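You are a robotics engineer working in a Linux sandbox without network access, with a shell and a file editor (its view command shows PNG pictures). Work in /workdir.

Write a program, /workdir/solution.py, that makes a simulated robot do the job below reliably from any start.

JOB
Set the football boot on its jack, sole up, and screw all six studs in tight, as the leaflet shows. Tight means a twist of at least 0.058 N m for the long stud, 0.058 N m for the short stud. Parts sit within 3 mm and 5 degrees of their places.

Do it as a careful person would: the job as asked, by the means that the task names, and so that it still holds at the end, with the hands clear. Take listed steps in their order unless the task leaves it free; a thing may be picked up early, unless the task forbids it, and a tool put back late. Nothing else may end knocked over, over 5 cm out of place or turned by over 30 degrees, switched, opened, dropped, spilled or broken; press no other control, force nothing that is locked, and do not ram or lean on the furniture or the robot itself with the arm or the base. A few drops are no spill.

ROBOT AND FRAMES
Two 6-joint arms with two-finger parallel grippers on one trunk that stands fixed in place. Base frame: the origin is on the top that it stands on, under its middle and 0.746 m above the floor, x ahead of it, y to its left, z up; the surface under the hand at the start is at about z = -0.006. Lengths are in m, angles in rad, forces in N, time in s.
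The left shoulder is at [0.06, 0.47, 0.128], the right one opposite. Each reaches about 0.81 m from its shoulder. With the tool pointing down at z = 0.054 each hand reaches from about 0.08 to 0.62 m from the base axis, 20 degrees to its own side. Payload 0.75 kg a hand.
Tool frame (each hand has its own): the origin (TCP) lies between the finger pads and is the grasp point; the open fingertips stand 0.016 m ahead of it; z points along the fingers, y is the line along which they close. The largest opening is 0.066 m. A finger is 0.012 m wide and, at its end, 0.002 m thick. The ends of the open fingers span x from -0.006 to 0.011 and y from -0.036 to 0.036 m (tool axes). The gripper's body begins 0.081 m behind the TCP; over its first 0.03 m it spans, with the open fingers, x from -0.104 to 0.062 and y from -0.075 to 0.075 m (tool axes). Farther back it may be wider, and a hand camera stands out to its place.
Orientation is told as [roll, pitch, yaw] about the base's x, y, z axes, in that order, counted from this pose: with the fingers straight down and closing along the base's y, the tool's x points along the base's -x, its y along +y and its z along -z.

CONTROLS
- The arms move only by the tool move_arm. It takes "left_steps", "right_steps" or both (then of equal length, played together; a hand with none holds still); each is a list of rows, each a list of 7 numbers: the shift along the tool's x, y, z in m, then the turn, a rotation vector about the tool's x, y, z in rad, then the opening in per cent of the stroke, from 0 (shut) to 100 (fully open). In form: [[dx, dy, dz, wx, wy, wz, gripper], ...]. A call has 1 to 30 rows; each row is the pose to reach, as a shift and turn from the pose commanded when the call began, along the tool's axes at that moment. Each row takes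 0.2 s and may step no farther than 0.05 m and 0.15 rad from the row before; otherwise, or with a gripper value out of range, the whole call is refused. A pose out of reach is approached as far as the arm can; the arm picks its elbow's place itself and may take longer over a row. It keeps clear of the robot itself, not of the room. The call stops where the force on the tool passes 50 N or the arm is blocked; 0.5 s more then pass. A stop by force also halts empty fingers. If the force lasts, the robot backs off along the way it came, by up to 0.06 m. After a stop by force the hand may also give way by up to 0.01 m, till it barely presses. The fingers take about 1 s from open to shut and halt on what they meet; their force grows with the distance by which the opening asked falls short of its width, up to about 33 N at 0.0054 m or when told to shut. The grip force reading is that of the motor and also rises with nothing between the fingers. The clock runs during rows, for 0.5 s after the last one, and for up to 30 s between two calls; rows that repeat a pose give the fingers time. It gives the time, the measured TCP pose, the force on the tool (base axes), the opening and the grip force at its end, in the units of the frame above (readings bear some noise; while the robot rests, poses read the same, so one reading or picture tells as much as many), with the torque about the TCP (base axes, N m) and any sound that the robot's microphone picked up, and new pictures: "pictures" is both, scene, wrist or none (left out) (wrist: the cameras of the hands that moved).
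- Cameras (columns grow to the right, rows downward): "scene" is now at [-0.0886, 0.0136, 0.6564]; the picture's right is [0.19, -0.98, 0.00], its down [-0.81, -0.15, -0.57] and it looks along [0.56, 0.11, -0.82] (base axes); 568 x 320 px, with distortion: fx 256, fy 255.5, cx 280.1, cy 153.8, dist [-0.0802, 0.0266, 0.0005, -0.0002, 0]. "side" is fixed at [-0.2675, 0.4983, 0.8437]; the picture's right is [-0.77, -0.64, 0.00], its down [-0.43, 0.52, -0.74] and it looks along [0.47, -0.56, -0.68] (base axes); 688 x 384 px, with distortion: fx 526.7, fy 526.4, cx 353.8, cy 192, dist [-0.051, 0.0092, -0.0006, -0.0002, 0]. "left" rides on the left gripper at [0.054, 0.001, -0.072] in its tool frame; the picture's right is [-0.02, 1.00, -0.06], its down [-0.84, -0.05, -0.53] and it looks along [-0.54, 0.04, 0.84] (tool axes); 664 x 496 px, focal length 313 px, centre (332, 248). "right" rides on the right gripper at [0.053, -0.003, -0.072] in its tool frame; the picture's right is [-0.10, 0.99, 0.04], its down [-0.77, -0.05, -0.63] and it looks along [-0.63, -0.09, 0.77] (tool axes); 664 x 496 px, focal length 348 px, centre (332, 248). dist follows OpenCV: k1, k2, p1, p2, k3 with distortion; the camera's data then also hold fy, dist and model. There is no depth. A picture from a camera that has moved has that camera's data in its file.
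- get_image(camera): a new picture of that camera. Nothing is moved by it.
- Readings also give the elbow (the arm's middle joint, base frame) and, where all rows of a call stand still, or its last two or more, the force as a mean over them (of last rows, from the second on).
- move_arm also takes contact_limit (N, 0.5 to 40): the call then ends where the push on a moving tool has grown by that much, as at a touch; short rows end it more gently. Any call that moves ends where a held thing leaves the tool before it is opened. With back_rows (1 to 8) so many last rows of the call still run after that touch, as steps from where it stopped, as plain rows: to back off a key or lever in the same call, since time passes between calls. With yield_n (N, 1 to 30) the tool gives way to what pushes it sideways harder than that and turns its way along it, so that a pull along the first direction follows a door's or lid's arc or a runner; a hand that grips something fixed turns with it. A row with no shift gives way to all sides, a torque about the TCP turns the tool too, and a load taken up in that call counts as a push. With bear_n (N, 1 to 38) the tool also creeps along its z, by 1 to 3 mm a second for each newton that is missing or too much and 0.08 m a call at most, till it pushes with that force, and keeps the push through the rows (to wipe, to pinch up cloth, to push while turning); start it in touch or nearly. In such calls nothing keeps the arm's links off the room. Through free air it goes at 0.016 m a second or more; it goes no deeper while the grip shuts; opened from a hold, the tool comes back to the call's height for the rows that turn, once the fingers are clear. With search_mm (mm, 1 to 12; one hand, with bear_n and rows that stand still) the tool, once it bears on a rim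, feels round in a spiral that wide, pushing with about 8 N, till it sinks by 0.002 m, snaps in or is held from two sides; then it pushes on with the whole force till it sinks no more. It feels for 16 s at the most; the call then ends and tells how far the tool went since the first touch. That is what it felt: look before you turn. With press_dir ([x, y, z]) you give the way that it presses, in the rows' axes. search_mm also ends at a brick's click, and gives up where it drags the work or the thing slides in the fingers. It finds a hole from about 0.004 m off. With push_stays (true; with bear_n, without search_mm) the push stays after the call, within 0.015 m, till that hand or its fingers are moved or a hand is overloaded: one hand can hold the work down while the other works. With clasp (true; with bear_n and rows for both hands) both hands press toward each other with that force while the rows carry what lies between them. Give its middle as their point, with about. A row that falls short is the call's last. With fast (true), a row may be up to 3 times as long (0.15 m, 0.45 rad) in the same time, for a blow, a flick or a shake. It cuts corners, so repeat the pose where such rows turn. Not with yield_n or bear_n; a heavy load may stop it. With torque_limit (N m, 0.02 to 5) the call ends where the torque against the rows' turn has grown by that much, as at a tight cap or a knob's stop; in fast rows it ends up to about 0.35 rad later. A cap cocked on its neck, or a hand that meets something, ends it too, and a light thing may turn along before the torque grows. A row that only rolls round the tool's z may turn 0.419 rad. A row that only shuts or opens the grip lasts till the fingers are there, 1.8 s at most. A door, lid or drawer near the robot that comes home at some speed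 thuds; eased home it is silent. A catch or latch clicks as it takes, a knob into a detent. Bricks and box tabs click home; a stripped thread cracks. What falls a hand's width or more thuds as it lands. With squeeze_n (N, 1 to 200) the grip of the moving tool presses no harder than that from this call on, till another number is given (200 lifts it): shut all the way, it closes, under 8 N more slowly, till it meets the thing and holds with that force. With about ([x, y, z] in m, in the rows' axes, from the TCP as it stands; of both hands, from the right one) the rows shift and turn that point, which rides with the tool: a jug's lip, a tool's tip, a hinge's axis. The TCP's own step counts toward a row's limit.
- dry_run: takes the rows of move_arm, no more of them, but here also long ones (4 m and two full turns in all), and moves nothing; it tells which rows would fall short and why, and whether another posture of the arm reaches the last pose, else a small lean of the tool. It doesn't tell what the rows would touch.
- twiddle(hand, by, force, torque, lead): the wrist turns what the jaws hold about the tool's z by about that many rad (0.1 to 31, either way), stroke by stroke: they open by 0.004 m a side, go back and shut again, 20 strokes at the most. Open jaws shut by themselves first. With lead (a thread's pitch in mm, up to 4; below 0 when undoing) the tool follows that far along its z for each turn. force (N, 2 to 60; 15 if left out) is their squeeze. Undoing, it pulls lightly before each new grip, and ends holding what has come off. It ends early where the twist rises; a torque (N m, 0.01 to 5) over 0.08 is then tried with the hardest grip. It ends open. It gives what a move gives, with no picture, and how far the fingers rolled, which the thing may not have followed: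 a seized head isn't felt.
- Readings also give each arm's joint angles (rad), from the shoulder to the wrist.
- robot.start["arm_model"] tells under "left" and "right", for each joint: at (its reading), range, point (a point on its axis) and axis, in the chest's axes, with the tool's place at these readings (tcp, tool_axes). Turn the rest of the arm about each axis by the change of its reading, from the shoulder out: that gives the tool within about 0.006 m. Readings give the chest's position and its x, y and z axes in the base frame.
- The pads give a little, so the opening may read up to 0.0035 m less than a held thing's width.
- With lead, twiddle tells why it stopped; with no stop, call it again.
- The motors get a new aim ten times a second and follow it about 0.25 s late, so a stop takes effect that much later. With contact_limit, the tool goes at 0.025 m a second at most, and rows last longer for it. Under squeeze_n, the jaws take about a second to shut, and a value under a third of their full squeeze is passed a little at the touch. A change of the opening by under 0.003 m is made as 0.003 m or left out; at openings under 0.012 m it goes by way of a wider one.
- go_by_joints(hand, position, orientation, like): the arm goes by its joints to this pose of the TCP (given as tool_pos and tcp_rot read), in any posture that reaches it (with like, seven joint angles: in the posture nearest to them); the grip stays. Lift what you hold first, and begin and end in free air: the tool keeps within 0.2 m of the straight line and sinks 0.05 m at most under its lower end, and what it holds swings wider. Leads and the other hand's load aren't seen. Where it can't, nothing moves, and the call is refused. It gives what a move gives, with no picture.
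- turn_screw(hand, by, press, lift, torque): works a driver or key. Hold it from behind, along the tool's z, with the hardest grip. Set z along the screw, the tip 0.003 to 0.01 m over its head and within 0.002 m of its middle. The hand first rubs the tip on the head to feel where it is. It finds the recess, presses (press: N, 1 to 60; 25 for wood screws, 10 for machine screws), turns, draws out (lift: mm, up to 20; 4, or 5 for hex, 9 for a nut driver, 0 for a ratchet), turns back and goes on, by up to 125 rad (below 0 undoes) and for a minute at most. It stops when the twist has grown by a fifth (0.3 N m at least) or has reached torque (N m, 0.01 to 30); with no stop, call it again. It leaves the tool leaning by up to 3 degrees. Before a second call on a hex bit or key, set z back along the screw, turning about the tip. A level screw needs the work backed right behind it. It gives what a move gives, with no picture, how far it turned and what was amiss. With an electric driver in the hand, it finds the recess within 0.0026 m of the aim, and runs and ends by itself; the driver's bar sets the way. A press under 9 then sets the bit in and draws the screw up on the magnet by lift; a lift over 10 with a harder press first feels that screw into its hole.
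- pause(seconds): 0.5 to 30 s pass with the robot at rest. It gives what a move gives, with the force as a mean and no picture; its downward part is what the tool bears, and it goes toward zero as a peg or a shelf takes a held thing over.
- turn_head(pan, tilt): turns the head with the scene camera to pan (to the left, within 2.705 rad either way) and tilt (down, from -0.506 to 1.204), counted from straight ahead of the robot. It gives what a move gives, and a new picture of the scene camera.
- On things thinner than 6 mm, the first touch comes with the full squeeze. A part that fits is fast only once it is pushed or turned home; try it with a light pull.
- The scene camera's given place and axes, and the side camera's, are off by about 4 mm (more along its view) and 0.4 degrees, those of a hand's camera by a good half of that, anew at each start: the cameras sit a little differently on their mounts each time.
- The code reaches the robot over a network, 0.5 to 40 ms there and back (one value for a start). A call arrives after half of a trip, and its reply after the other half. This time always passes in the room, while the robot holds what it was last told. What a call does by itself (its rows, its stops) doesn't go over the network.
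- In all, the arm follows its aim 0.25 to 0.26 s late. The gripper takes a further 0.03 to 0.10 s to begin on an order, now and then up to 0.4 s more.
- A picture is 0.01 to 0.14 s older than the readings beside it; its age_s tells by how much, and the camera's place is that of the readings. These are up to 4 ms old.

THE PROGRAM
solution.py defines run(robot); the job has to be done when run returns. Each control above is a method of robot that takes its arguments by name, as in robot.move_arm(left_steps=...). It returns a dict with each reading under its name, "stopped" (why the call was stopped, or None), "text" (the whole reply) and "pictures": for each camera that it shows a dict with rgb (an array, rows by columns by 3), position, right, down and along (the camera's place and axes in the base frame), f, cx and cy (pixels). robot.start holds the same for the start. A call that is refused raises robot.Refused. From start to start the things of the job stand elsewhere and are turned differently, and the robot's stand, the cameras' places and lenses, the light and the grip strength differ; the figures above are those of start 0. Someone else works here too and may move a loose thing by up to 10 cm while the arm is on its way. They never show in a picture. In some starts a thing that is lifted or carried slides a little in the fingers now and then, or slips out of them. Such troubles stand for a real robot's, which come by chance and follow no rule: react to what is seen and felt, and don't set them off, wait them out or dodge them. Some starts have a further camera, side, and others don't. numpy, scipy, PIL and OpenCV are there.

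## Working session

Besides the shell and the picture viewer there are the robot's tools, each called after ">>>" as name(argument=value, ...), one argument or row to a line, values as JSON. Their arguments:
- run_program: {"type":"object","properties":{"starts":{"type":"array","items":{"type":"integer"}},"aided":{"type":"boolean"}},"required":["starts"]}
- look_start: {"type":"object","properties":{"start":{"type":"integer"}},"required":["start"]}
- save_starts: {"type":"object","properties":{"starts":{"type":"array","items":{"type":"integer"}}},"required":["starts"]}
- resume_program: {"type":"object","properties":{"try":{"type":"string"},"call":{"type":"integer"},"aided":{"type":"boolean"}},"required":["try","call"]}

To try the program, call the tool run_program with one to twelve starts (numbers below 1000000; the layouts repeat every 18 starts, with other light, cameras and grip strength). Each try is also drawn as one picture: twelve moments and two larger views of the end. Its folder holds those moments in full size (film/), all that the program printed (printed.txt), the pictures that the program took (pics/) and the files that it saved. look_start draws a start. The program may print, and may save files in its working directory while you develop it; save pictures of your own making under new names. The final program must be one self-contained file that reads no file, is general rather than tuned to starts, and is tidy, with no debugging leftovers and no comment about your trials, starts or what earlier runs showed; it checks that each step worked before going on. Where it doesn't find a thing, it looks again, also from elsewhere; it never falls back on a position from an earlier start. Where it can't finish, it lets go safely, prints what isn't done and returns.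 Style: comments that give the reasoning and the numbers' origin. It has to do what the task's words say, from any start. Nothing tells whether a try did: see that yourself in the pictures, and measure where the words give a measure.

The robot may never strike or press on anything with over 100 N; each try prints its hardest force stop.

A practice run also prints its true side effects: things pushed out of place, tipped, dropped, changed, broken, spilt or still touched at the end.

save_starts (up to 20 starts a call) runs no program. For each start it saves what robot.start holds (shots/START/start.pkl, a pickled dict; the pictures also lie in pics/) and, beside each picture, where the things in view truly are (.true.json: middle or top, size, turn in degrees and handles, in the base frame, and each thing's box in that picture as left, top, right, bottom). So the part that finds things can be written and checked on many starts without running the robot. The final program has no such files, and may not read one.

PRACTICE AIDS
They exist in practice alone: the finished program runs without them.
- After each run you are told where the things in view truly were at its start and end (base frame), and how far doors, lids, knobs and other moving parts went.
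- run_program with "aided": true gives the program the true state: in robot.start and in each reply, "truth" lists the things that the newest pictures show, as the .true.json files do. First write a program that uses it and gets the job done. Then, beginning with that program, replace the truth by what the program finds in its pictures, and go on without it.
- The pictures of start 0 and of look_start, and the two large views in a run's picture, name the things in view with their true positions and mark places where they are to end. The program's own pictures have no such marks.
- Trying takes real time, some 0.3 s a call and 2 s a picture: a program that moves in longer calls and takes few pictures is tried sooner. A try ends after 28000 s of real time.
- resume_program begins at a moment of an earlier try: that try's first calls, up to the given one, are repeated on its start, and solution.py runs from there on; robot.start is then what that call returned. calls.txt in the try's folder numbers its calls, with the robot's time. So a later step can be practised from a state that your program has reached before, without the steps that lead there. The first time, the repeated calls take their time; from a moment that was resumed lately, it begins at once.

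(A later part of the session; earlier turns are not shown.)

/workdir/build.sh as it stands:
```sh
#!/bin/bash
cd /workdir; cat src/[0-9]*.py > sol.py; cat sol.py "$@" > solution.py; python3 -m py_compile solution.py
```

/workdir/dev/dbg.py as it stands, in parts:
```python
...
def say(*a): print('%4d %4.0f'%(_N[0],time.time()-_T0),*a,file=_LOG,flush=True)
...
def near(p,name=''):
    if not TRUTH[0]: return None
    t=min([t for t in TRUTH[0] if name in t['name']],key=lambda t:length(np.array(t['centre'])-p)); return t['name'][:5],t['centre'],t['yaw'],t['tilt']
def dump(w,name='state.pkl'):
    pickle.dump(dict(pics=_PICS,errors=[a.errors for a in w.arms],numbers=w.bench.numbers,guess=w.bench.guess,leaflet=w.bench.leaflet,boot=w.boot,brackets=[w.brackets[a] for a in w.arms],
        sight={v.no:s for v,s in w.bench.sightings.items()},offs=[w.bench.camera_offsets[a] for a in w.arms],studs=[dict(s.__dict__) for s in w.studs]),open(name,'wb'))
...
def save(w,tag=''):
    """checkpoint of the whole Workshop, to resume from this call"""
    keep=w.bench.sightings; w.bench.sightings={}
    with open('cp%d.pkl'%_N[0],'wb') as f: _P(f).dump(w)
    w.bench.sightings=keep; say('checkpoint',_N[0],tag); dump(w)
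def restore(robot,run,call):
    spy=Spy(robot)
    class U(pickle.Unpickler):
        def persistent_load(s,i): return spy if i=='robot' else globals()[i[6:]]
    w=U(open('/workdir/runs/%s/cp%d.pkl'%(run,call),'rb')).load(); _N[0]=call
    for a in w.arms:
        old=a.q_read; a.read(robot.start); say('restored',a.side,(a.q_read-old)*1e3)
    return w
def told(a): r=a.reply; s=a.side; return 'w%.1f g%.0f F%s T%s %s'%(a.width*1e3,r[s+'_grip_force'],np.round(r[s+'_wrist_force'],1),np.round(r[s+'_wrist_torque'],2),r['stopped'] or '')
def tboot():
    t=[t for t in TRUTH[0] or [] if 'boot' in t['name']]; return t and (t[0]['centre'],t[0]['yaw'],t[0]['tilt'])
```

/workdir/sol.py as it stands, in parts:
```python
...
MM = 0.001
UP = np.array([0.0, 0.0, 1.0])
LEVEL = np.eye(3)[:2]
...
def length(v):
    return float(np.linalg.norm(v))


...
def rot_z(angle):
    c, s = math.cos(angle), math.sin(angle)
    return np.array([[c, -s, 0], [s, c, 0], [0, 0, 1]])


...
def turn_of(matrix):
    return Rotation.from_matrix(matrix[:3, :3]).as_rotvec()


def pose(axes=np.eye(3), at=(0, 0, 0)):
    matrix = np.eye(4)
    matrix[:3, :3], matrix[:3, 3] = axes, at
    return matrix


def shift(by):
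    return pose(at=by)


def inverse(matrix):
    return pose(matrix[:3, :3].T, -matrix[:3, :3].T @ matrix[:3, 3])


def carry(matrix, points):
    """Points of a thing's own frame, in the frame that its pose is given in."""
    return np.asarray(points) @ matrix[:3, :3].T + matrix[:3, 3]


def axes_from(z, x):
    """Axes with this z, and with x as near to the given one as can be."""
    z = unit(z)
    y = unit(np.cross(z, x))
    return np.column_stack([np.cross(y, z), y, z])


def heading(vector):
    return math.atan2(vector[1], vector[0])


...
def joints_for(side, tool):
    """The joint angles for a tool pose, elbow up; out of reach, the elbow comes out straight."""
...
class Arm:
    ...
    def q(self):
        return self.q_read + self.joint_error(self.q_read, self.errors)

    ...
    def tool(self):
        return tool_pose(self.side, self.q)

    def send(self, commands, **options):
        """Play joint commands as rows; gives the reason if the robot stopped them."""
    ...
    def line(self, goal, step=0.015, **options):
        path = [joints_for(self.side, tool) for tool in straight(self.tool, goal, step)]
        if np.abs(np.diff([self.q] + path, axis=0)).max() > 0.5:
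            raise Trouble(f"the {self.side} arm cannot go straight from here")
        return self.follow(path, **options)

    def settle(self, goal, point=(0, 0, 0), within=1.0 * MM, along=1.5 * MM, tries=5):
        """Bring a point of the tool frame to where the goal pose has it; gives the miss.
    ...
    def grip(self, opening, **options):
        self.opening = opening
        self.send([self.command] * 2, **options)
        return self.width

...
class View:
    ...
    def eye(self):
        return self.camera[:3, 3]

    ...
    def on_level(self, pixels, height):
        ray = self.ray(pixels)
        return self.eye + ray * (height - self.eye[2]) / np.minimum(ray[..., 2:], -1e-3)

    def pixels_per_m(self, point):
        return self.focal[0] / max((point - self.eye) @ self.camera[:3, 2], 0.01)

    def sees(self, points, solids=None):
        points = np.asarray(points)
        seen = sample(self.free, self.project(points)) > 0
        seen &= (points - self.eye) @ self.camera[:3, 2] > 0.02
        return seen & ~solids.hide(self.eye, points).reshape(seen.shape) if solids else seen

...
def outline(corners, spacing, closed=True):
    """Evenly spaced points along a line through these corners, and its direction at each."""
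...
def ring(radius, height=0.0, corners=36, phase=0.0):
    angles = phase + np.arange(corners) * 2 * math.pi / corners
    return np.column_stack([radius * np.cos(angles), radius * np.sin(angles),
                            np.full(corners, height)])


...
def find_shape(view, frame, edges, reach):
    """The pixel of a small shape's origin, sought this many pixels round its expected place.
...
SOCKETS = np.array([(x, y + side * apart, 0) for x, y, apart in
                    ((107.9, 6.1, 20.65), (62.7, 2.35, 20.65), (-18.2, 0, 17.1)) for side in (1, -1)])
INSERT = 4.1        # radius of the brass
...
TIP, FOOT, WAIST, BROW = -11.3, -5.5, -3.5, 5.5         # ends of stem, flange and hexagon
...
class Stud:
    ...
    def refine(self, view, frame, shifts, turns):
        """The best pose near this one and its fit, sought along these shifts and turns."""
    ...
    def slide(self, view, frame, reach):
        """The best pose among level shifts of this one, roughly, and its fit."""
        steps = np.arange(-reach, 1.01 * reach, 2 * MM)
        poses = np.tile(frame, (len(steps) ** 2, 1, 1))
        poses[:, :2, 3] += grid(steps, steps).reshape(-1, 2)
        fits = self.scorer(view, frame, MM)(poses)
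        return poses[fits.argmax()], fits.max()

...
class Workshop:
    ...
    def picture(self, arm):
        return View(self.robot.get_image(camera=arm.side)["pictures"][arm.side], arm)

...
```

>>> resume_program(
  try="015_start0",
  call=224,
  aided=true,
)

```text
start 0: the program ran to its end; ended at 539 s after 122 calls; force stops 0; side effects: stud is still touched; stud was turned back after it was tightened; picture: runs/016_start0/film.png
truly, at the start (base frame, m): football boot middle [0.278, 0.18, 0.034], turned -162.0 degrees; long stud middle [0.246, -0.271, 0.002], turned -180.0 degrees; long stud middle [0.353, -0.266, 0.002], turned 103.0 degrees; short stud middle [0.303, 0.022, 0.011], turned 146.0 degrees; short stud middle [0.208, -0.091, 0.002], turned 4.0 degrees; short stud middle [0.258, -0.304, 0.002], turned -148.0 degrees; short stud middle [0.328, -0.309, 0.002], turned -128.0 degrees; leaflet middle [0.494, -0.037, 0.127], turned -77.0 degrees
truly, at the end (base frame, m): football boot middle [0.263, -0.015, 0.065], turned -78.0 degrees; long stud middle [0.246, -0.271, 0.002], turned -180.0 degrees; long stud middle [0.353, -0.266, 0.002], turned 103.0 degrees; short stud middle [0.303, 0.022, 0.011], turned 146.0 degrees; short stud middle [0.208, -0.091, 0.002], turned 4.0 degrees; short stud middle [0.255, -0.079, 0.109], turned -64.0 degrees; short stud middle [0.328, -0.309, 0.002], turned -128.0 degrees; leaflet middle [0.494, -0.037, 0.127], turned -77.0 degrees
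```

```bash
cd /workdir && cat runs/016_start0/log.txt | grep -v checkp| cut -c1-200
```

```text
 224   32 restored left [ 0.48  0.01  0.83 -2.07 -0.18  3.26]
 224   32 restored right [ 0.21  0.75 -0.78  0.02  0.16 -1.79]
 226   35 shut [ 0.16 -2.61 -1.34] roll -1.940 lag 9.0 w14.5 g4 F[1.6 2.1 6.3] T[-0.26  0.18  0.02] 
 227   37 turn [-0.82 -3.15 -1.39] roll 0.138 lag 25.6 w14.4 g5 F[-2.6 -3.8  0.2] T[-0.25 -0.03  0.12] 
 228   40 turn [-0.66 -2.02 -1.37] roll 2.235 lag 22.5 w14.4 g6 F[2.3 1.2 4.7] T[-0.21  0.17  0.11] 
 229   41 ([0.26, -0.078, 0.114], -95.0, [0.104, 0.124])
 233   45 shut [ 0.25 -2.83 -1.97] roll -1.941 lag 9.2 w14.5 g4 F[ 1.  -1.3  3.9] T[0.05 0.1  0.02] 
 234   48 turn [-0.73 -3.25 -1.98] roll 0.142 lag 21.0 w14.5 g4 F[-1.2 -3.2  2.2] T[-0.28  0.08  0.15] 
 235   50 turn [-0.77 -1.93 -2.17] roll 2.231 lag 26.3 w14.4 g4 F[-3.6 -6.8  1. ] T[-0.11 -0.08  0.14] 
 236   51 ([0.26, -0.078, 0.113], 25.0, [0.103, 0.123])
 240   62 shut [ 0.05 -2.92 -2.14] roll -1.939 lag 7.6 w14.3 g7 F[2.  2.4 6.8] T[-0.29  0.18  0.03] 
 241   65 turn [-0.84 -3.25 -2.17] roll 0.137 lag 25.6 w14.3 g7 F[-2.  -5.2  1.1] T[-0.27 -0.01  0.14] 
 242   67 turn [-0.87 -2.03 -1.87] roll 2.237 lag 20.7 w14.3 g7 F[-1.8 -3.8  1. ] T[-0.18  0.1   0.14] 
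 243   68 ([0.26, -0.078, 0.112], 146.0, [0.103, 0.122])
 247   72 shut [-0.14 -2.92 -2.14] roll -1.936 lag 4.7 w14.3 g9 F[-1.8 -3.9  3.1] T[ 0.1   0.01 -0.09] 
 248   74 turn [-0.83 -3.14 -2.26] roll 0.142 lag 21.1 w14.3 g8 F[-1.6 -4.7  3.2] T[-0.29  0.07  0.15] 
 249   76 turn [-0.87 -2.03 -2.47] roll 2.235 lag 22.0 w14.3 g8 F[-2.9 -6.7  0.5] T[-0.1  -0.02  0.13] 
 250   77 ([0.26, -0.078, 0.112], -95.0, [0.102, 0.122])
 254   81 shut [ 0.06 -3.02 -2.34] roll -1.939 lag 7.1 w14.3 g8 F[-3.6 -6.2  0.4] T[ 0.   -0.07 -0.12] 
 255   84 turn [-0.84 -3.16 -2.4 ] roll 0.135 lag 28.1 w14.3 g8 F[-2. -7.  0.] T[-0.26 -0.01  0.15] 
 256   86 turn [-1.09 -1.83 -2.56] roll 2.232 lag 25.5 w14.3 g8 F[2.1 0.4 5.6] T[-0.25  0.11  0.09] 
 257   87 ([0.26, -0.078, 0.111], 25.0, [0.101, 0.121])
 261   92 shut [-0.46 -2.82 -2.74] roll -1.938 lag 6.3 w14.3 g7 F[-3.1 -6.3  0.8] T[ 0.   -0.14  0.01] 
 262   94 turn [-0.85 -2.84 -2.77] roll 0.142 lag 20.3 w14.3 g8 F[ 0.4 -0.2  3.7] T[-0.31  0.06  0.14] 
 263   96 turn [-0.68 -2.12 -3.04] roll 2.240 lag 16.5 w14.3 g7 F[-2.7 -4.9  2.2] T[-0.23  0.03  0.13] 
 264   97 ([0.26, -0.078, 0.111], 145.0, [0.101, 0.121])
 268  102 shut [-0.26 -2.82 -2.74] roll -1.940 lag 8.6 w14.3 g7 F[-0.4 -2.1  5.8] T[0.04 0.13 0.08] 
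 269  104 turn [-0.95 -2.94 -2.76] roll 0.142 lag 20.1 w14.3 g6 F[-2.1 -5.   1.4] T[-0.18  0.19  0.12] 
 270  107 turn [-0.88 -2.13 -2.76] roll 2.231 lag 26.1 w14.3 g7 F[-2.1 -5.1  2.3] T[-0.17  0.07  0.09] 
 271  108 ([0.26, -0.078, 0.11], -95.0, [0.1, 0.12])
 275  112 shut [-0.26 -2.82 -2.74] roll -1.938 lag 6.5 w14.4 g4 F[-2.7 -5.9  3.7] T[-0.04 -0.09 -0.07] 
 276  115    ! move_arm ['stopped in row 6 (right hand): the held thing left the tool; the commanded pose is now the measured one']
 276  115 turn [ -3.48 -12.81  -3.01] roll 0.144 lag 0.0 w0.0 g0 F[-1.1 -2.8 -1.3] T[ 0.07 -0.04 -0.04] stopped in row 6 (right hand): the held thing left the tool; the commanded pose is now the measu
 277  117 turn [ -6.79 -11.55  -2.78] roll 2.220 lag 18.5 w0.0 g0 F[-0.5  2.9  5.2] T[-0.08 -0.01  0.19] 
 278  117 ([0.26, -0.079, 0.109], -125.0, [0.099, 0.119])
 282  124 ('shut', 6) [ -1.12 -12.04  -1.54] roll -1.947 lag -2.9 w0.0 g16 F[-0.3  0.1  0.7] T[ 0.04 -0.07 -0.08] 
 283  125 turn [ -1.51 -12.27  -1.48] roll -1.941 lag 10.2 w0.0 g16 F[ 1.7 -0.2  2.2] T[-0.02  0.09  0.12] 
 284  125 turn [ -1.23 -11.96  -1.56] roll -1.916 lag 5.3 w0.0 g16 F[2.1 0.  1.8] T[-0.07  0.13  0.13] 
 285  126 turn [ -0.94 -11.74  -1.74] roll -1.901 lag 10.7 w0.0 g16 F[3.1 3.7 1.6] T[-0.04  0.09  0.11] 
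 286  127 turn [ -2.15 -13.91  -2.11] roll -1.880 lag 10.0 w0.0 g16 F[-2.7 -5.1 -0.3] T[-0.03  0.05  0.16] 
 287  127 turn [ -2.17 -13.6   -2.09] roll -1.820 lag 9.6 w0.0 g16 F[-1.2 -4.6 -0.1] T[-0.04 -0.01  0.08] 
 288  128 turn [ -2.16 -13.6   -2.1 ] roll -1.761 lag 10.7 w0.0 g16 F[-1.8 -4.  -0.3] T[-0.05  0.    0.12] 
 289  128 turn [ -1.99 -13.2   -1.8 ] roll -1.697 lag 6.9 w0.0 g15 F[-0.6 -1.9  0.6] T[-0.08  0.01  0.15] 
 290  129 turn [ -1.89 -12.89  -1.8 ] roll -1.638 lag 7.5 w0.0 g16 F[-0.2 -3.1  0.7] T[-0.09  0.09  0.1 ] 
 291  131 rest [ -1.6  -12.66  -1.75] roll -0.908 lag 5.4 w0.0 g15 F[1.3 0.2 1.4] T[0.   0.11 0.09] 
 292  132 ([0.254, -0.079, 0.109], -107.0, [0.099, 0.119])
 295  135 ('shut', 10) [ -1.2  -12.79  -1.5 ] roll -1.950 lag 0.1 w0.0 g0 F[ 0.6 -0.5  1.4] T[-0.04  0.06 -0.08] 
 296  136 turn [ -1.1  -12.67  -1.48] roll -1.937 lag 7.2 w0.0 g0 F[ 0.3 -1.   0. ] T[0.11 0.04 0.08] 
 297  137 turn [ -1.1  -12.68  -1.49] roll -1.917 lag 7.0 w0.0 g0 F[ 0.4 -1.4  0.3] T[0.08 0.03 0.09] 
 298  138 turn [ -1.1  -12.68  -1.49] roll -1.900 lag 10.0 w0.0 g0 F[ 0.6 -0.8  0. ] T[0.04 0.04 0.13] 
 299  139 turn [ -0.91 -12.48  -1.49] roll -1.878 lag 7.6 w0.0 g0 F[1.6 0.4 1.9] T[-0.05  0.08  0.14] 
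 300  140 turn [ -1.2  -12.77  -1.47] roll -1.818 lag 7.4 w0.0 g0 F[1.3 0.2 1.1] T[-0.05  0.09  0.12] 
 301  140 turn [ -0.43 -11.82  -1.23] roll -1.760 lag 10.1 w0.0 g0 F[2.9 2.5 1.7] T[-0.06  0.08  0.11] 
 302  141 turn [ -1.47 -13.18  -1.49] roll -1.699 lag 8.4 w0.0 g0 F[-1.2 -2.6 -1.2] T[ 0.04 -0.12  0.14] 
 303  142 turn [ -1.48 -12.77  -1.48] roll -1.633 lag 2.8 w0.0 g0 F[ 1.2 -1.3  0.9] T[-0.04  0.08  0.13] 
 304  144 rest [ -1.   -12.36  -1.28] roll -0.912 lag 8.9 w0.0 g0 F[ 1.3 -0.3  0.2] T[0.01 0.07 0.1 ] 
 305  144 ([0.254, -0.079, 0.109], -107.0, [0.099, 0.119])
 308  147 ('shut', 16) [ -1.79 -12.78  -1.39] roll -1.945 lag -4.8 w0.0 g4 F[-0.8 -2.4  0.1] T[ 0.06 -0.12 -0.14] 
 309  148 turn [ -1.69 -12.68  -1.39] roll -1.939 lag 8.4 w0.0 g4 F[1.7 0.6 1.5] T[-0.12  0.09  0.11] 
 310  148 turn [ -1.69 -12.67  -1.38] roll -1.914 lag 3.8 w0.0 g4 F[1.5 0.3 1.4] T[-0.05  0.07  0.1 ] 
 311  149 turn [ -1.6  -12.48  -1.39] roll -1.899 lag 8.8 w0.0 g4 F[1.6 0.6 1.6] T[-0.06  0.1   0.12] 
 312  150 turn [ -1.31 -12.26  -1.37] roll -1.876 lag 5.2 w0.0 g4 F[2.  0.6 3.3] T[-0.03  0.11  0.14] 
 313  151 turn [ -1.12 -12.27  -2.37] roll -1.825 lag 14.2 w0.0 g3 F[1.4 0.1 0.1] T[ 0.01 -0.15  0.14] 
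 314  152 turn [ -1.2  -12.87  -2.36] roll -1.754 lag 4.0 w0.0 g4 F[1.3 0.6 0. ] T[-0.12  0.02  0.14] 
 315  152 turn [ -0.93 -12.16  -2.16] roll -1.701 lag 10.8 w0.0 g4 F[2.9 2.8 2.1] T[-0.05  0.07  0.09] 
 316  153 turn [ -2.08 -13.1   -2.11] roll -1.631 lag 0.6 w0.0 g4 F[ 0.  -2.3  0.3] T[-0.04  0.06  0.12] 
 317  155 rest [ -2.28 -13.08  -2.07] roll -0.912 lag 8.6 w0.0 g4 F[-1.4 -4.9  1.3] T[-0.03  0.02  0.12] 
 318  156 ([0.254, -0.079, 0.109], -107.0, [0.099, 0.119])
 321  159 ('shut', 24) [ -0.73 -11.65  -1.47] roll -1.948 lag -2.3 w0.0 g3 F[2.1 2.8 2.1] T[-0.14 -0.04 -0.08] 
 322  160 turn [ -0.44 -11.75  -2.07] roll -1.940 lag 9.7 w0.0 g3 F[4.2 4.4 2.4] T[-0.07  0.06  0.07] 
 323  161 turn [ -1.8  -12.58  -2.09] roll -1.913 lag 2.4 w0.0 g3 F[ 0.4 -0.9  0.6] T[-0.05  0.09  0.13] 
 324  161 turn [ -1.8  -12.58  -2.19] roll -1.900 lag 9.3 w0.0 g3 F[-0.4 -1.7 -0.7] T[ 0.09 -0.06  0.13] 
 325  162 turn [ -1.8  -12.58  -2.18] roll -1.873 lag 3.0 w0.0 g3 F[ 0.2 -2.8  0.3] T[-0.01  0.02  0.06] 
 326  163 turn [ -1.81 -12.59  -2.2 ] roll -1.819 lag 8.3 w0.0 g3 F[ 0.1 -0.9  0.4] T[ 0.07 -0.02  0.14] 
 327  164 turn [ -1.71 -12.48  -2.19] roll -1.757 lag 6.8 w0.0 g3 F[1.2 0.6 3.1] T[-0.11  0.09  0.09] 
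 328  165 turn [ -1.61 -12.47  -2.17] roll -1.698 lag 7.6 w0.0 g3 F[2.1 0.9 2.6] T[-0.11  0.13  0.12] 
 329  166 turn [ -1.8  -12.68  -2.17] roll -1.636 lag 6.2 w0.0 g3 F[-0.8 -2.1  0.1] T[ 0.09 -0.03  0.09] 
 330  168 rest [ -1.58 -13.28  -2.07] roll -0.907 lag 4.3 w0.0 g3 F[ 2.  -0.8  1.5] T[-0.1   0.08  0.1 ] 
 331  169 ([0.258, -0.079, 0.109], -106.0, [0.1, 0.119])
 334  172 ('shut', 33) [ -0.31 -13.31  -2.13] roll -1.948 lag -2.7 w0.0 g25 F[ 0.4 -1.4  0.6] T[-0.05 -0.06 -0.09] 
 335  172 turn [ -1.02 -12.81  -2.13] roll -1.939 lag 8.4 w0.0 g25 F[-0.5 -1.1  1.1] T[ 0.02 -0.04  0.13] 
 336  173 turn [ -1.01 -12.81  -2.13] roll -1.918 lag 7.5 w0.0 g25 F[ 0.  -1.   1.1] T[0.04 0.   0.14] 
 337  173 turn [ -1.31 -12.71  -2.13] roll -1.902 lag 11.7 w0.0 g26 F[-0.8 -3.1 -0.6] T[ 0.01 -0.04  0.14] 
 338  174 turn [ -1.21 -12.71  -2.13] roll -1.877 lag 7.1 w0.0 g25 F[1.9 0.1 0.1] T[-0.01 -0.02  0.12] 
 339  174 turn [ -1.5  -12.8   -2.11] roll -1.819 lag 8.8 w0.0 g26 F[ 0.8 -0.6  1.8] T[-0.07  0.    0.12] 
 340  174 turn [ -2.67 -13.32  -2.12] roll -1.754 lag 3.9 w0.0 g25 F[-2.3 -5.  -1.6] T[0.14 0.01 0.09] 
 341  175 turn [ -2.67 -13.31  -2.12] roll -1.698 lag 7.5 w0.0 g25 F[-1.1 -3.8 -1.1] T[-0.06  0.02  0.11] 
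 342  175 turn [ -2.67 -13.31  -2.11] roll -1.642 lag 11.4 w0.0 g25 F[-2.  -3.4 -0.8] T[-0.05 -0.02  0.1 ] 
 343  176 rest [ -2.19 -12.88  -2.08] roll -0.911 lag 8.1 w0.0 g25 F[-0.1 -2.7 -0.2] T[0.01 0.02 0.08] 
 344  177 ([0.255, -0.079, 0.109], -69.0, [0.099, 0.119])
```

```bash
cd /workdir && cat > dev/e15.py <<'EOF'
def run(robot):
    w=restore(robot,'016_start0',264); L,R=w.arms; b=w.bench; mm=b.mm; s=w.stud
    H=carry(w.boot,SOCKETS[0]*mm); up=-w.boot[:3,2]
    def st(t): say(t,(R.tool-G)[:3,3]*1e3,'roll %.3f'%R.q[5],'lag %.1f'%((R.command-R.q_read)[5]*1e3),'j',R.reply['right_joint angles'][6],told(R))
    def rolls(by,step=.4):
        n=math.ceil(abs(by)/step); return [R.command+np.eye(6)[5]*by*i/n for i in range(1,n+1)]
    def tr(): t=min(TRUTH[0],key=lambda t:length(np.array(t['centre'])-H)); return t['centre'],t['yaw'],t['foot_top_z']
    try:
        R.grip(.024); R.send(rolls(-4*math.pi/3)); v=w.picture(R); C=[]
        for a in np.arange(0,60,10):
            F=pose(axes_from(up,rot_z(math.radians(a))[:,0]),H+up*6.2*mm)
            C.append(s.refine(v,s.slide(v,F,.003)[0],MM*LEVEL,.08*UP[None]))
        F,f=max(C,key=lambda c:c[1]); say('stud',f,(F[:3,3]-H)*1e3,np.degrees(heading(F[:3,0]))%60,near(H,'stud'))
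        C=[pose(axes_from(-up,rot_z(a)@F[:3,0]),F[:3,3]+up*.012) for a in np.arange(6)*math.pi/3]
        G=min(C,key=lambda G:abs(joints_for('right',G)[5]+1.9))
        R.line(G,.004); say(R.settle(G,(0,0,.012),.5*MM,MM)*1e3,R.q); w.picture(R); w.picture(L); save(w,'ready')
        R.grip(0,squeeze_n=12); st('shut'); R.send(rolls(3.7)); st('fast')
        for j in range(45):
            R.send(rolls(.04)*2); st('turn')
            if j%9==8: w.picture(R); say(tr())
            if R.width<.01: break
    except Exception: say(traceback.format_exc())
    dump(w)
EOF
./build.sh dev/dbg.py dev/e15.py
```

```text
(no output)
```

>>> resume_program(
  try="016_start0",
  call=264,
  aided=true,
)

```text
start 0: the program ran to its end; ended at 498 s after 59 calls; force stops 0; side effects: boot is still touched; stud is still touched; picture: runs/017_start0/film.png
truly, at the start (base frame, m): football boot middle [0.278, 0.18, 0.034], turned -162.0 degrees; long stud middle [0.246, -0.271, 0.002], turned -180.0 degrees; long stud middle [0.353, -0.266, 0.002], turned 103.0 degrees; short stud middle [0.303, 0.022, 0.011], turned 146.0 degrees; short stud middle [0.208, -0.091, 0.002], turned 4.0 degrees; short stud middle [0.258, -0.304, 0.002], turned -148.0 degrees; short stud middle [0.328, -0.309, 0.002], turned -128.0 degrees; leaflet middle [0.494, -0.037, 0.127], turned -77.0 degrees
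truly, at the end (base frame, m): football boot middle [0.265, -0.015, 0.066], turned -77.0 degrees; long stud middle [0.246, -0.271, 0.002], turned -180.0 degrees; long stud middle [0.353, -0.266, 0.002], turned 103.0 degrees; short stud middle [0.208, -0.091, 0.002], turned 4.0 degrees; short stud middle [0.26, -0.078, 0.111], turned -128.0 degrees; short stud middle [0.328, -0.309, 0.002], turned -128.0 degrees; leaflet middle [0.494, -0.037, 0.127], turned -77.0 degrees
```

```bash
cd /workdir && cat runs/017_start0/log.txt | cut -c1-160
```

```text
 264   56 restored left [ 0.72  0.43 -0.67  0.13  1.41  0.96]
 264   56 restored right [-0.2  -0.07 -0.93 -0.02  1.01 -0.13]
 267   60 stud 0.466023968418285 [ 0.89 -0.3   6.21] 54.93808913538899 ('short', [0.26, -0.079, 0.11], 145.0, 0)
 269   61 [-0.23 -0.01  0.43] [ 1.1   0.31  1.52 -0.    1.31 -1.95]
 271   62 checkpoint 271 ready
 272   63 shut [-0.86 -0.4  -0.95] roll -1.951 lag 10.2 j -1.859 w14.1 g10 F[2.5 3.  7. ] T[-0.18  0.13  0.03] 
 273   68 fast [-0.96 -0.29 -0.94] roll 1.732 lag 27.7 j 1.82 w14.1 g10 F[-0.1 -2.1  2.8] T[0.18 0.06 0.18] 
 274   69 turn [-1.06 -0.29 -0.94] roll 1.782 lag 17.4 j 1.873 w13.9 g10 F[2.  0.9 2.4] T[0.   0.13 0.14] 
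 275   70 turn [-1.35 -0.29 -0.94] roll 1.827 lag 12.6 j 1.916 w13.9 g10 F[-0.5 -1.4  0.8] T[0.02 0.09 0.11] 
 276   72 turn [-1.45 -0.3  -0.95] roll 1.860 lag 19.6 j 1.951 w13.9 g10 F[-2.2 -3.4  0.2] T[0.15 0.01 0.15] 
 277   73 turn [-1.56 -0.19 -0.93] roll 1.901 lag 18.8 j 1.99 w13.9 g10 F[-2.  -2.9  1.8] T[0.01 0.16 0.2 ] 
 278   74 turn [-1.55 -0.19 -0.93] roll 1.940 lag 19.5 j 2.028 w13.9 g10 F[-0.8 -2.8  1.9] T[-0.02  0.17  0.14] 
 279   76 turn [-1.55 -0.18 -0.93] roll 1.983 lag 16.3 j 2.073 w13.9 g10 F[-1.9 -3.6  1.2] T[0.04 0.08 0.14] 
 280   77 turn [-1.56 -0.19 -0.94] roll 2.023 lag 15.9 j 2.112 w13.9 g10 F[-0.9 -2.7  2.3] T[0.   0.14 0.14] 
 281   78 turn [-1.56 -0.08 -0.93] roll 2.062 lag 17.4 j 2.15 w13.9 g10 F[-1.9 -4.7  1.7] T[0.1  0.07 0.12] 
 282   80 turn [-1.56 -0.1  -0.95] roll 2.096 lag 23.6 j 2.187 w13.9 g10 F[-1.9 -4.1  1.2] T[0.01 0.11 0.17] 
 283   80 ([0.258, -0.079, 0.109], -87.0, [0.099, 0.119])
 284   82 turn [-1.56 -0.09 -0.94] roll 2.138 lag 21.1 j 2.229 w13.9 g10 F[-2.4 -4.9  1.1] T[0.07 0.11 0.16] 
 285   83 turn [-1.56 -0.1  -0.95] roll 2.176 lag 23.2 j 2.267 w13.9 g10 F[-2.5 -4.5  1.4] T[0.15 0.13 0.17] 
 286   84 turn [-1.56 -0.09 -0.93] roll 2.219 lag 20.6 j 2.309 w13.9 g9 F[-0.5 -0.1  1.7] T[0.03 0.12 0.23] 
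 287   86 turn [-1.76  0.01 -0.94] roll 2.261 lag 18.4 j 2.351 w13.9 g10 F[-2.  -3.6  2.5] T[0.11 0.14 0.18] 
 288   88 turn [-1.77  0.01 -0.94] roll 2.299 lag 20.8 j 2.391 w13.9 g10 F[0.5 0.1 4.7] T[-0.16  0.13  0.19] 
 289   89 turn [-1.77 -0.   -0.95] roll 2.337 lag 22.3 j 2.428 w13.9 g10 F[-1.8 -4.8  0.8] T[0.12 0.1  0.18] 
 290   90 turn [-1.86  0.12 -0.93] roll 2.380 lag 19.5 j 2.471 w13.9 g10 F[-2.8 -4.6  0.8] T[0.16 0.07 0.21] 
 291   92 turn [-1.77  0.11 -0.94] roll 2.418 lag 21.2 j 2.508 w14.1 g10 F[ 0.1 -1.1  1.4] T[0.02 0.16 0.13] 
 292   93 turn [-1.87  0.11 -0.94] roll 2.458 lag 21.1 j 2.548 w14.1 g10 F[ 0.  -1.1  2.2] T[-0.03  0.16  0.18] 
 293   94 ([0.258, -0.079, 0.109], -107.0, [0.099, 0.119])
 294   95 turn [-1.86  0.11 -0.93] roll 2.497 lag 22.4 j 2.587 w14.1 g11 F[ 0.4 -1.   1.8] T[-0.04  0.17  0.18] 
 295   96 turn [-1.86  0.01 -0.93] roll 2.540 lag 19.6 j 2.628 w14.3 g11 F[-1.5 -2.5  1.9] T[0.09 0.09 0.26] 
 296   97 turn [-2.06  0.11 -0.94] roll 2.581 lag 18.2 j 2.672 w14.3 g11 F[1.  1.4 2.7] T[-0.05  0.15  0.23] 
 297   98 turn [-2.06  0.11 -0.93] roll 2.618 lag 21.0 j 2.709 w14.3 g11 F[ 1.  -0.1  2.2] T[-0.06  0.16  0.19] 
 298   99 turn [-2.06  0.12 -0.93] roll 2.657 lag 22.4 j 2.747 w14.3 g11 F[1.4 1.5 2.2] T[0.02 0.19 0.18] 
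 299  100 turn [-2.06  0.12 -1.02] roll 2.704 lag 15.4 j 2.794 w14.3 g10 F[1.5 0.4 3.3] T[0.   0.2  0.17] 
 300  102 turn [-2.06  0.1  -1.05] roll 2.742 lag 17.3 j 2.833 w14.1 g10 F[0.6 1.2 2.4] T[0.16 0.14 0.14] 
 301  103 turn [-2.06  0.1  -1.05] roll 2.777 lag 22.2 j 2.868 w14.1 g11 F[-0.4 -2.4  2.4] T[0.21 0.14 0.19] 
 302  104 turn [-2.16  0.1  -1.05] roll 2.823 lag 16.6 j 2.913 w14.1 g10 F[-1.9 -4.4  2.3] T[0.15 0.13 0.17] 
 303  105 ([0.258, -0.079, 0.109], -127.0, [0.099, 0.119])
 304  106 turn [-2.06  0.02 -1.02] roll 2.853 lag 26.8 j 2.944 w14.3 g11 F[-0.1 -0.4  6.1] T[-0.01  0.03  0.36] 
 305  107 turn [-2.05 -0.08 -0.92] roll 2.897 lag 22.7 j 2.988 w14.4 g11 F[ 0.  -1.9  3.7] T[0.01 0.1  0.36] 
 306  109 turn [-1.96  0.03 -0.9 ] roll 2.938 lag 20.9 j 3.028 w14.5 g12 F[3.3 3.4 7.7] T[-0.24  0.2   0.32] 
 307  110 turn [-1.87  0.06 -1.01] roll 2.959 lag 40.5 j 3.049 w14.7 g12 F[1.8 3.5 5.6] T[-0.13  0.05  0.38] 
 308  111 turn [-1.88  0.17 -1.01] roll 2.959 lag 80.4 j 3.049 w14.7 g13 F[1.6 3.5 6.4] T[-0.15  0.02  0.36] 
 309  112 turn [-1.8   0.12 -0.97] roll 2.958 lag 121.4 j 3.049 w14.7 g12 F[1.1 3.2 5.7] T[-0.23 -0.08  0.23] 
 310  113 turn [-1.62  0.05 -0.77] roll 2.963 lag 156.5 j 3.053 w14.9 g13 F[1.5 5.6 8.4] T[-0.26 -0.15  0.3 ] 
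 311  114 turn [-1.36  0.08 -0.67] roll 2.962 lag 197.8 j 3.053 w14.9 g13 F[1.7 6.7 7.9] T[-0.33 -0.2   0.29] 
 312  116 turn [-1.17  0.04 -0.64] roll 2.964 lag 235.7 j 3.053 w14.9 g12 F[-1.1  3.4  6.5] T[-0.2  -0.32  0.31] 
 313  116 ([0.258, -0.079, 0.109], -128.0, [0.099, 0.119])
 314  117 turn [-0.81  0.29 -0.42] roll 2.963 lag 276.3 j 3.053 w14.9 g13 F[-1.2  3.9  7. ] T[-0.25 -0.32  0.17] 
 315  119 turn [-0.45  0.32 -0.23] roll 2.963 lag 316.8 j 3.053 w14.9 g14 F[-0.1  8.9  9.5] T[-0.31 -0.24  0.15] 
 316  120 turn [ 0.04  0.08 -0.3 ] roll 2.963 lag 356.5 j 3.054 w15.0 g13 F[-0.7  6.4  7.4] T[-0.19 -0.31  0.31] 
 317  121 turn [ 0.21  0.11 -0.2 ] roll 2.962 lag 397.4 j 3.054 w15.0 g14 F[-2.1  6.9  8.4] T[-0.26 -0.39  0.23] 
 318  122 turn [0.47 0.25 0.1 ] roll 2.965 lag 434.7 j 3.054 w15.1 g14 F[-0.9  8.2  8.3] T[-0.17 -0.29  0.18] 
 319  123 turn [0.9  0.27 0.36] roll 2.963 lag 476.3 j 3.054 w15.1 g14 F[-1.7 10.8  9.2] T[-0.25 -0.36  0.22] 
 320  124 turn [1.27 0.32 0.68] roll 2.962 lag 516.9 j 3.054 w15.1 g14 F[-0.6 11.4  9.1] T[-0.2  -0.35  0.31] 
 321  125 turn [1.62 0.25 0.87] roll 2.963 lag 556.1 j 3.054 w15.1 g14 F[-1.6 12.3 10.9] T[-0.2  -0.34  0.19] 
 322  127 turn [1.7  0.23 0.94] roll 2.964 lag 595.7 j 3.054 w15.1 g14 F[-4.1  9.4  6.3] T[ 0.09 -0.53  0.24] 
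 323  127 ([0.26, -0.078, 0.111], -128.0, [0.1, 0.121])
```

```bash
cd /workdir
cat > dev/e16.py <<'EOF'
def run(robot):
    w=restore(robot,'017_start0',271); L,R=w.arms; b=w.bench; mm=b.mm; s=w.stud
    H=carry(w.boot,SOCKETS[0]*mm); up=-w.boot[:3,2]; G=R.tool
    def st(t): say(t,(R.tool-G)[:3,3]*1e3,'roll %.3f'%R.q[5],'lag',((R.command-R.q_read)*1e3),told(R))
    def rolls(by,step=.4):
        n=math.ceil(abs(by)/step); return [R.command+np.eye(6)[5]*by*i/n for i in range(1,n+1)]
    def tr(): w.picture(R); t=min(TRUTH[0],key=lambda t:length(np.array(t['centre'])-H)); say(t['centre'],t['yaw'],tboot())
    try:
        R.grip(0,squeeze_n=12); R.send(rolls(4*math.pi/3)); st('fast'); R.grip(.024); R.send(rolls(-4*math.pi/3)); st('back')
        R.grip(0,squeeze_n=12)
        for j in range(6): R.send(rolls(math.pi/9)); st('step')
        tr(); R.send(rolls(2*math.pi/3)); st('fast'); tr(); R.grip(.024); st('open'); R.send(rolls(-4*math.pi/3)); st('back'); tr()
        for f in (5,8,20,200):
            R.grip(0,squeeze_n=f); st(('shut',f))
            for j in range(6): R.send(rolls(math.pi/18)); st('step')
            R.grip(.024); tr()
    except Exception: say(traceback.format_exc())
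    dump(w)
EOF
./build.sh dev/dbg.py dev/e16.py
```

```text
(no output)
```

>>> resume_program(
  try="017_start0",
  call=271,
  aided=true,
)

```text
start 0: the program ran to its end; ended at 502 s after 53 calls; force stops 0; side effects: the hand isn't clear of boot; picture: runs/018_start0/film.png
truly, at the start (base frame, m): football boot middle [0.278, 0.18, 0.034], turned -162.0 degrees; long stud middle [0.246, -0.271, 0.002], turned -180.0 degrees; long stud middle [0.353, -0.266, 0.002], turned 103.0 degrees; short stud middle [0.303, 0.022, 0.011], turned 146.0 degrees; short stud middle [0.208, -0.091, 0.002], turned 4.0 degrees; short stud middle [0.258, -0.304, 0.002], turned -148.0 degrees; short stud middle [0.328, -0.309, 0.002], turned -128.0 degrees; leaflet middle [0.494, -0.037, 0.127], turned -77.0 degrees
truly, at the end (base frame, m): football boot middle [0.263, -0.015, 0.065], turned -78.0 degrees; long stud middle [0.246, -0.271, 0.002], turned -180.0 degrees; long stud middle [0.353, -0.266, 0.002], turned 103.0 degrees; short stud middle [0.208, -0.091, 0.002], turned 4.0 degrees; short stud middle [0.255, -0.079, 0.109], turned -129.0 degrees; short stud middle [0.328, -0.309, 0.002], turned -128.0 degrees; leaflet middle [0.494, -0.037, 0.127], turned -77.0 degrees
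```

```bash
cd /workdir && cat runs/018_start0/log.txt | cut -c1-200
```

```text
 271    4 restored left [-0.72  0.03 -0.04 -0.05 -1.24 -1.17]
 271    4 restored right [-0.2   0.24 -0.01  0.   -0.21 -0.21]
 273    9 fast [-1.18 -0.03 -0.23] roll 2.226 lag [ 15.2   -9.31  -4.31 -12.47   5.2   22.21] w13.9 g10 F[2.5 3.3 6.5] T[0.03 0.15 0.24] 
 275   11 back [-0.72  0.4  -1.  ] roll -1.940 lag [ 15.14  -7.73  -9.34 -11.2   14.99  -0.76] w24.0 g0 F[1.7 3.4 2.7] T[-0.07  0.05 -0.11] 
 277   13 step [-0.85 -0.92 -0.1 ] roll -1.618 lag [15.56 -7.73 -6.24 -9.71  4.56 26.77] w14.1 g9 F[2.8 0.8 4.8] T[0.04 0.02 0.25] 
 278   14 step [-1.95 -0.62 -0.31] roll -1.274 lag [13.02 -7.96 -6.6  -9.72  3.92 31.69] w14.5 g11 F[-1.2 -3.3  2.6] T[ 0.11 -0.1   0.37] 
 279   16 step [-2.49 -2.16 -0.23] roll -0.916 lag [13.57 -7.19 -7.52 -9.92 -2.92 23.03] w15.8 g13 F[-0.2 -3.3  6. ] T[ 0.12 -0.07  0.28] 
 280   17 step [ 0.31 -5.35 -0.19] roll -0.561 lag [20.46 -6.41 -8.64 -5.12 -9.37 16.84] w13.9 g11 F[-0.6 -7.2  6.9] T[ 0.06 -0.06  0.21] 
 281   18 step [-0.82 -4.15 -0.  ] roll -0.225 lag [17.53 -7.09 -6.95 -6.54 -8.87 29.72] w14.3 g12 F[-1.8 -4.7  7.1] T[-0.22  0.15  0.41] 
 282   19 step [-3.06 -5.2   0.05] roll 0.122 lag [ 14.73  -6.38  -7.93  -8.16 -17.3   31.55] w13.8 g11 F[-3.  -7.6  8.5] T[ 0.04 -0.27  0.47] 
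 283   19 [0.26, -0.079, 0.109] -126.0 ([0.266, -0.014, 0.065], -75.0, 0)
 284   21    ! move_arm ['stopped in row 6 (right hand): the held thing left the tool; the commanded pose is now the measured one']
 284   21 fast [-11.02   5.83  -0.22] roll 2.214 lag [0. 0. 0. 0. 0. 0.] w0.0 g26 F[-2.  -0.2 -1.4] T[-0.03 -0.05  0.01] stopped in row 6 (right hand): the held thing left the tool; the commanded pose
 285   22 [0.26, -0.082, 0.109] -124.0 ([0.265, -0.016, 0.068], -74.0, 3)
 286   23 open [-13.72   6.58   0.31] roll 2.215 lag [-4.11  0.52  1.02 -4.96 -3.75 -0.95] w23.8 g0 F[-2.3 -0.6 -0.5] T[ 0.07 -0.01 -0.13] 
 287   25 back [-8.83  2.93  1.11] roll -1.961 lag [  6.12   4.68  -2.44   2.82  -5.2  -13.28] w24.0 g0 F[-4.2 -8.5 -2.2] T[ 0.05 -0.03 -0.09] 
 288   25 [0.257, -0.079, 0.109] -1.0 ([0.264, -0.015, 0.065], -76.0, 0)
 289   27 ('shut', 5) [-7.23 -0.09  1.02] roll -1.972 lag [ 11.02   4.5   -2.47   6.05 -15.26  -3.13] w16.5 g4 F[ -4.1 -10.5   0. ] T[ 0.08 -0.08 -0.13] 
 290   27 step [-6.86  0.84  1.34] roll -1.807 lag [ 10.53   4.99  -2.08   6.73 -10.83   7.08] w16.5 g4 F[-0.3 -5.9  3. ] T[-0.2   0.12  0.18] 
 291   28 step [-6.79  1.65  1.24] roll -1.634 lag [10.12  4.61 -1.85  6.13 -7.34  8.72] w16.5 g4 F[-2.1 -6.3 -0.5] T[-0.04  0.11  0.1 ] 
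 292   29 step [-7.23  2.66  1.04] roll -1.459 lag [ 8.51  3.62 -1.07  5.47 -4.79  8.16] w16.5 g4 F[ 0.7 -2.   1.7] T[-0.15  0.15  0.1 ] 
 293   30 step [-7.05  3.17  1.06] roll -1.288 lag [ 8.    4.06 -1.68  6.28 -1.24 11.27] w16.3 g4 F[-1.4 -5.9  0.5] T[-0.11  0.05  0.16] 
 294   30 step [-7.46  3.57  1.05] roll -1.114 lag [ 7.1   3.59 -1.01  5.53 -1.25 12.27] w16.3 g4 F[-0.8 -3.8  1.2] T[-0.1   0.09  0.12] 
 295   31 step [-7.48  4.06  1.03] roll -0.942 lag [ 7.44  3.01 -0.23  3.54 -0.14 14.78] w16.3 g4 F[-1.6 -3.8  0.5] T[-0.06 -0.04  0.18] 
 297   32 [0.256, -0.079, 0.109] -59.0 ([0.264, -0.015, 0.065], -77.0, 0)
 298   33 ('shut', 8) [-7.49  4.18  1.06] roll -0.934 lag [ 6.73  4.01 -1.67  4.88  2.31  6.79] w16.1 g8 F[ 0.3 -0.2  1.4] T[0.01 0.07 0.09] 
 299   34 step [-7.29  4.29  1.07] roll -0.763 lag [ 6.61  3.37 -0.67  5.84  1.89  9.89] w16.1 g8 F[ 0.4 -2.   0.2] T[-0.05  0.07  0.13] 
 300   35 step [-6.5   4.3   0.98] roll -0.592 lag [ 7.92  4.16 -2.17  6.47  5.7  13.61] w16.1 g8 F[-0.1 -2.1 -0.4] T[-0.11  0.15  0.11] 
 301   36 step [-5.31  4.33  1.02] roll -0.413 lag [ 9.26  3.93 -1.72  8.9   7.83  8.73] w16.1 g8 F[2.7 1.1 1. ] T[-0.06  0.08  0.17] 
 302   36 step [-4.42  4.24  0.92] roll -0.243 lag [11.16  3.58 -1.55  8.94  9.13 13.96] w16.1 g8 F[2.7 2.3 0.6] T[-0.09 -0.11  0.13] 
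 303   37 step [-3.21  3.86  1.04] roll -0.067 lag [13.24  2.99 -0.24 10.68  8.3  11.77] w16.1 g8 F[ 0.3 -2.9 -0.7] T[0.16 0.   0.15] 
 304   38 step [-2.4   3.46  1.15] roll 0.107 lag [14.98  2.71  0.55 11.39  7.23 12.49] w16.1 g9 F[ 0.8 -3.2  0.4] T[-0.03 -0.06  0.18] 
 306   40 [0.255, -0.08, 0.109] -119.0 ([0.264, -0.016, 0.065], -78.0, 0)
 307   41 ('shut', 20) [-3.17  2.93  1.21] roll 0.114 lag [14.82  2.68  0.87  9.38  2.7   5.52] w15.8 g19 F[-0.1 -4.8  0.1] T[-0.05 -0.03  0.04] 
 308   41 step [-2.46  2.33  0.93] roll 0.281 lag [16.15  1.96  0.98 11.05  1.49 13.67] w15.8 g19 F[ 0.1 -5.1  0.8] T[0.18 0.04 0.13] 
 309   42 step [-2.52  1.52  1.02] roll 0.451 lag [16.6   2.13  1.08 11.58 -2.44 18.2 ] w15.4 g18 F[ 2.5 -2.4  0.2] T[0.01 0.01 0.31] 
 310   43 step [-1.42  1.15  1.16] roll 0.632 lag [18.29  3.38 -0.36 13.71  0.27 11.02] w14.3 g18 F[ 0.1 -5.9 -0.3] T[ 0.04 -0.15  0.12] 
 311   44 step [-0.72  0.75  1.06] roll 0.792 lag [20.05  3.44 -0.78 13.91  0.63 26.31] w13.9 g17 F[ 2.8 -2.2  2.2] T[-0.04 -0.12  0.45] 
 312   45 step [0.21 0.06 0.98] roll 0.981 lag [21.74  2.71  0.04 15.93 -1.49 11.21] w15.1 g20 F[ 1.8 -3.9  2.2] T[-0.02 -0.13  0.33] 
 313   46 step [ 0.15 -0.95  0.89] roll 1.142 lag [21.95  2.87 -0.5  17.5  -5.38 24.81] w15.6 g22 F[ 1.9 -6.9  1.8] T[0.1  0.03 0.43] 
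 315   48 [0.254, -0.079, 0.109] -129.0 ([0.263, -0.015, 0.065], -78.0, 0)
 316   49 ('shut', 200) [-4.14  0.09  1.4 ] roll 1.165 lag [ 14.51   2.88   1.28  12.07 -12.77   1.49] w15.4 g33 F[ 1.5 -1.7  6.3] T[0.   0.06 0.16] 
 317   49 step [-5.53 -0.07  1.14] roll 1.321 lag [ 13.87   3.05   0.13   7.42 -14.96  20.8 ] w15.4 g33 F[-0.8 -7.   2.8] T[ 0.15 -0.05  0.39] 
 318   50 step [-4.92 -0.22  1.3 ] roll 1.498 lag [ 13.11   3.68  -0.26  12.32 -13.8   17.74] w15.1 g33 F[ 1.3 -4.2  7.3] T[0.11 0.11 0.29] 
 319   51 step [-3.8  -1.23  1.11] roll 1.677 lag [ 16.13   3.56  -0.76  12.99 -15.12  13.4 ] w14.3 g33 F[ 1.  -5.5  7. ] T[ 0.04 -0.02  0.22] 
 320   52 step [-3.58 -1.63  1.  ] roll 1.834 lag [ 16.68   2.12   1.04  13.71 -18.88  31.35] w13.7 g33 F[-0.4 -8.   3.5] T[ 0.09 -0.04  0.63] 
 321   53 step [-3.86 -2.04  1.1 ] roll 2.015 lag [ 16.38   2.79   0.36  13.99 -20.41  24.48] w14.7 g33 F[ 0.7 -6.9  4.9] T[-0.28  0.13  0.65] 
 322   53 step [-4.98 -1.23  1.1 ] roll 2.191 lag [ 13.4    3.     0.05  13.68 -18.87  23.02] w15.4 g33 F[ 2.3 -2.6  8.2] T[-0.37  0.15  0.56] 
 324   55 [0.255, -0.079, 0.109] -129.0 ([0.263, -0.015, 0.065], -78.0, 0)
```

```bash
cd /workdir
cat > dev/e17.py <<'EOF'
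def run(robot):
    w=restore(robot,'012_start0',162); L,R=w.arms; b=w.bench; mm=b.mm; s=w.stud
    def sock(v):
        E=outline(ring(INSERT*mm),.6*MM); D=[]
        for k in SOCKETS*mm:
            F=w.boot@shift(k)
            if v.sees(carry(F,E[0])).all():
                px,f=find_shape(v,F,E,.004*v.pixels_per_m(F[:3,3]))
                if f>.5: D.append(v.on_level(px,F[2,3])-F[:3,3])
        say('sock',v.no,(np.array(D)*1e3).round(2).tolist())
        if D: w.boot=shift(D[0])@w.boot
    def inhand(v):
        F,f=s.refine(v,v.tool@w.held,np.diag([1,1,.3])*MM,.01*np.eye(3)); d=inverse(v.tool@w.held)@F; say('inhand',f,d[:3,3]*1e3,turn_of(d)*1e3); return inverse(v.tool)@F
    try:
        v=w.picture(R); sock(v); w.held=inhand(v); w.held=inhand(v); tip=carry(w.held,TIP*mm*UP)
        def st(t): say(t,(carry(R.tool,tip)-H)*1e3,(R.tool@w.held)[:2,2]*1e3,told(R))
        def at(x,y,z): return shift(np.array([x,y,z])*MM)@T
        for off in ((6,0),(0,4),(-3,0),(0,-2),(1.5,0),(0,0)):
            H=carry(w.boot,SOCKETS[0]*mm); T=pose(axes_from(-w.boot[:3,2],w.T[:3,0]),H)@shift([0,0,-TIP*mm])@inverse(w.held)
            R.line(at(*off,3),.003); R.settle(at(*off,3),tip,.4*MM,MM); st(('above',off))
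            for z in (0,-4): R.line(at(*off,z),.002,free=False); st(z)
            v=w.picture(R); inhand(v); sock(v); w.picture(L); say(near(H,'stud'))
            c=R.command.copy()
            for j in (3,4):
                for d in (.025,-.025):
                    R.send([c+np.eye(6)[j]*d]*2); st(('wiggle',j,d))
                R.send([c]*2)
            R.line(at(*off,8),.003,free=False); st('up'); v=w.picture(R); inhand(v); sock(v); say(tboot())
    except Exception: say(traceback.format_exc())
    dump(w)
EOF
./build.sh dev/dbg.py dev/e17.py
```

```text
(no output)
```

>>> resume_program(
  try="012_start0",
  call=162,
  aided=true,
)

```text
start 0: the program ran to its end; ended at 404 s after 109 calls; force stops 5, the hardest at 57 N; side effects: stud is still touched; picture: runs/019_start0/film.png
truly, at the start (base frame, m): football boot middle [0.278, 0.18, 0.034], turned -162.0 degrees; long stud middle [0.246, -0.271, 0.002], turned -180.0 degrees; long stud middle [0.353, -0.266, 0.002], turned 103.0 degrees; short stud middle [0.303, 0.022, 0.011], turned 146.0 degrees; short stud middle [0.208, -0.091, 0.002], turned 4.0 degrees; short stud middle [0.258, -0.304, 0.002], turned -148.0 degrees; short stud middle [0.328, -0.309, 0.002], turned -128.0 degrees; leaflet middle [0.494, -0.037, 0.127], turned -77.0 degrees
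truly, at the end (base frame, m): football boot middle [0.267, -0.013, 0.068], turned -72.0 degrees; long stud middle [0.246, -0.271, 0.002], turned -180.0 degrees; short stud middle [0.263, -0.075, 0.121], turned 121.0 degrees; leaflet middle [0.494, -0.037, 0.127], turned -77.0 degrees
```

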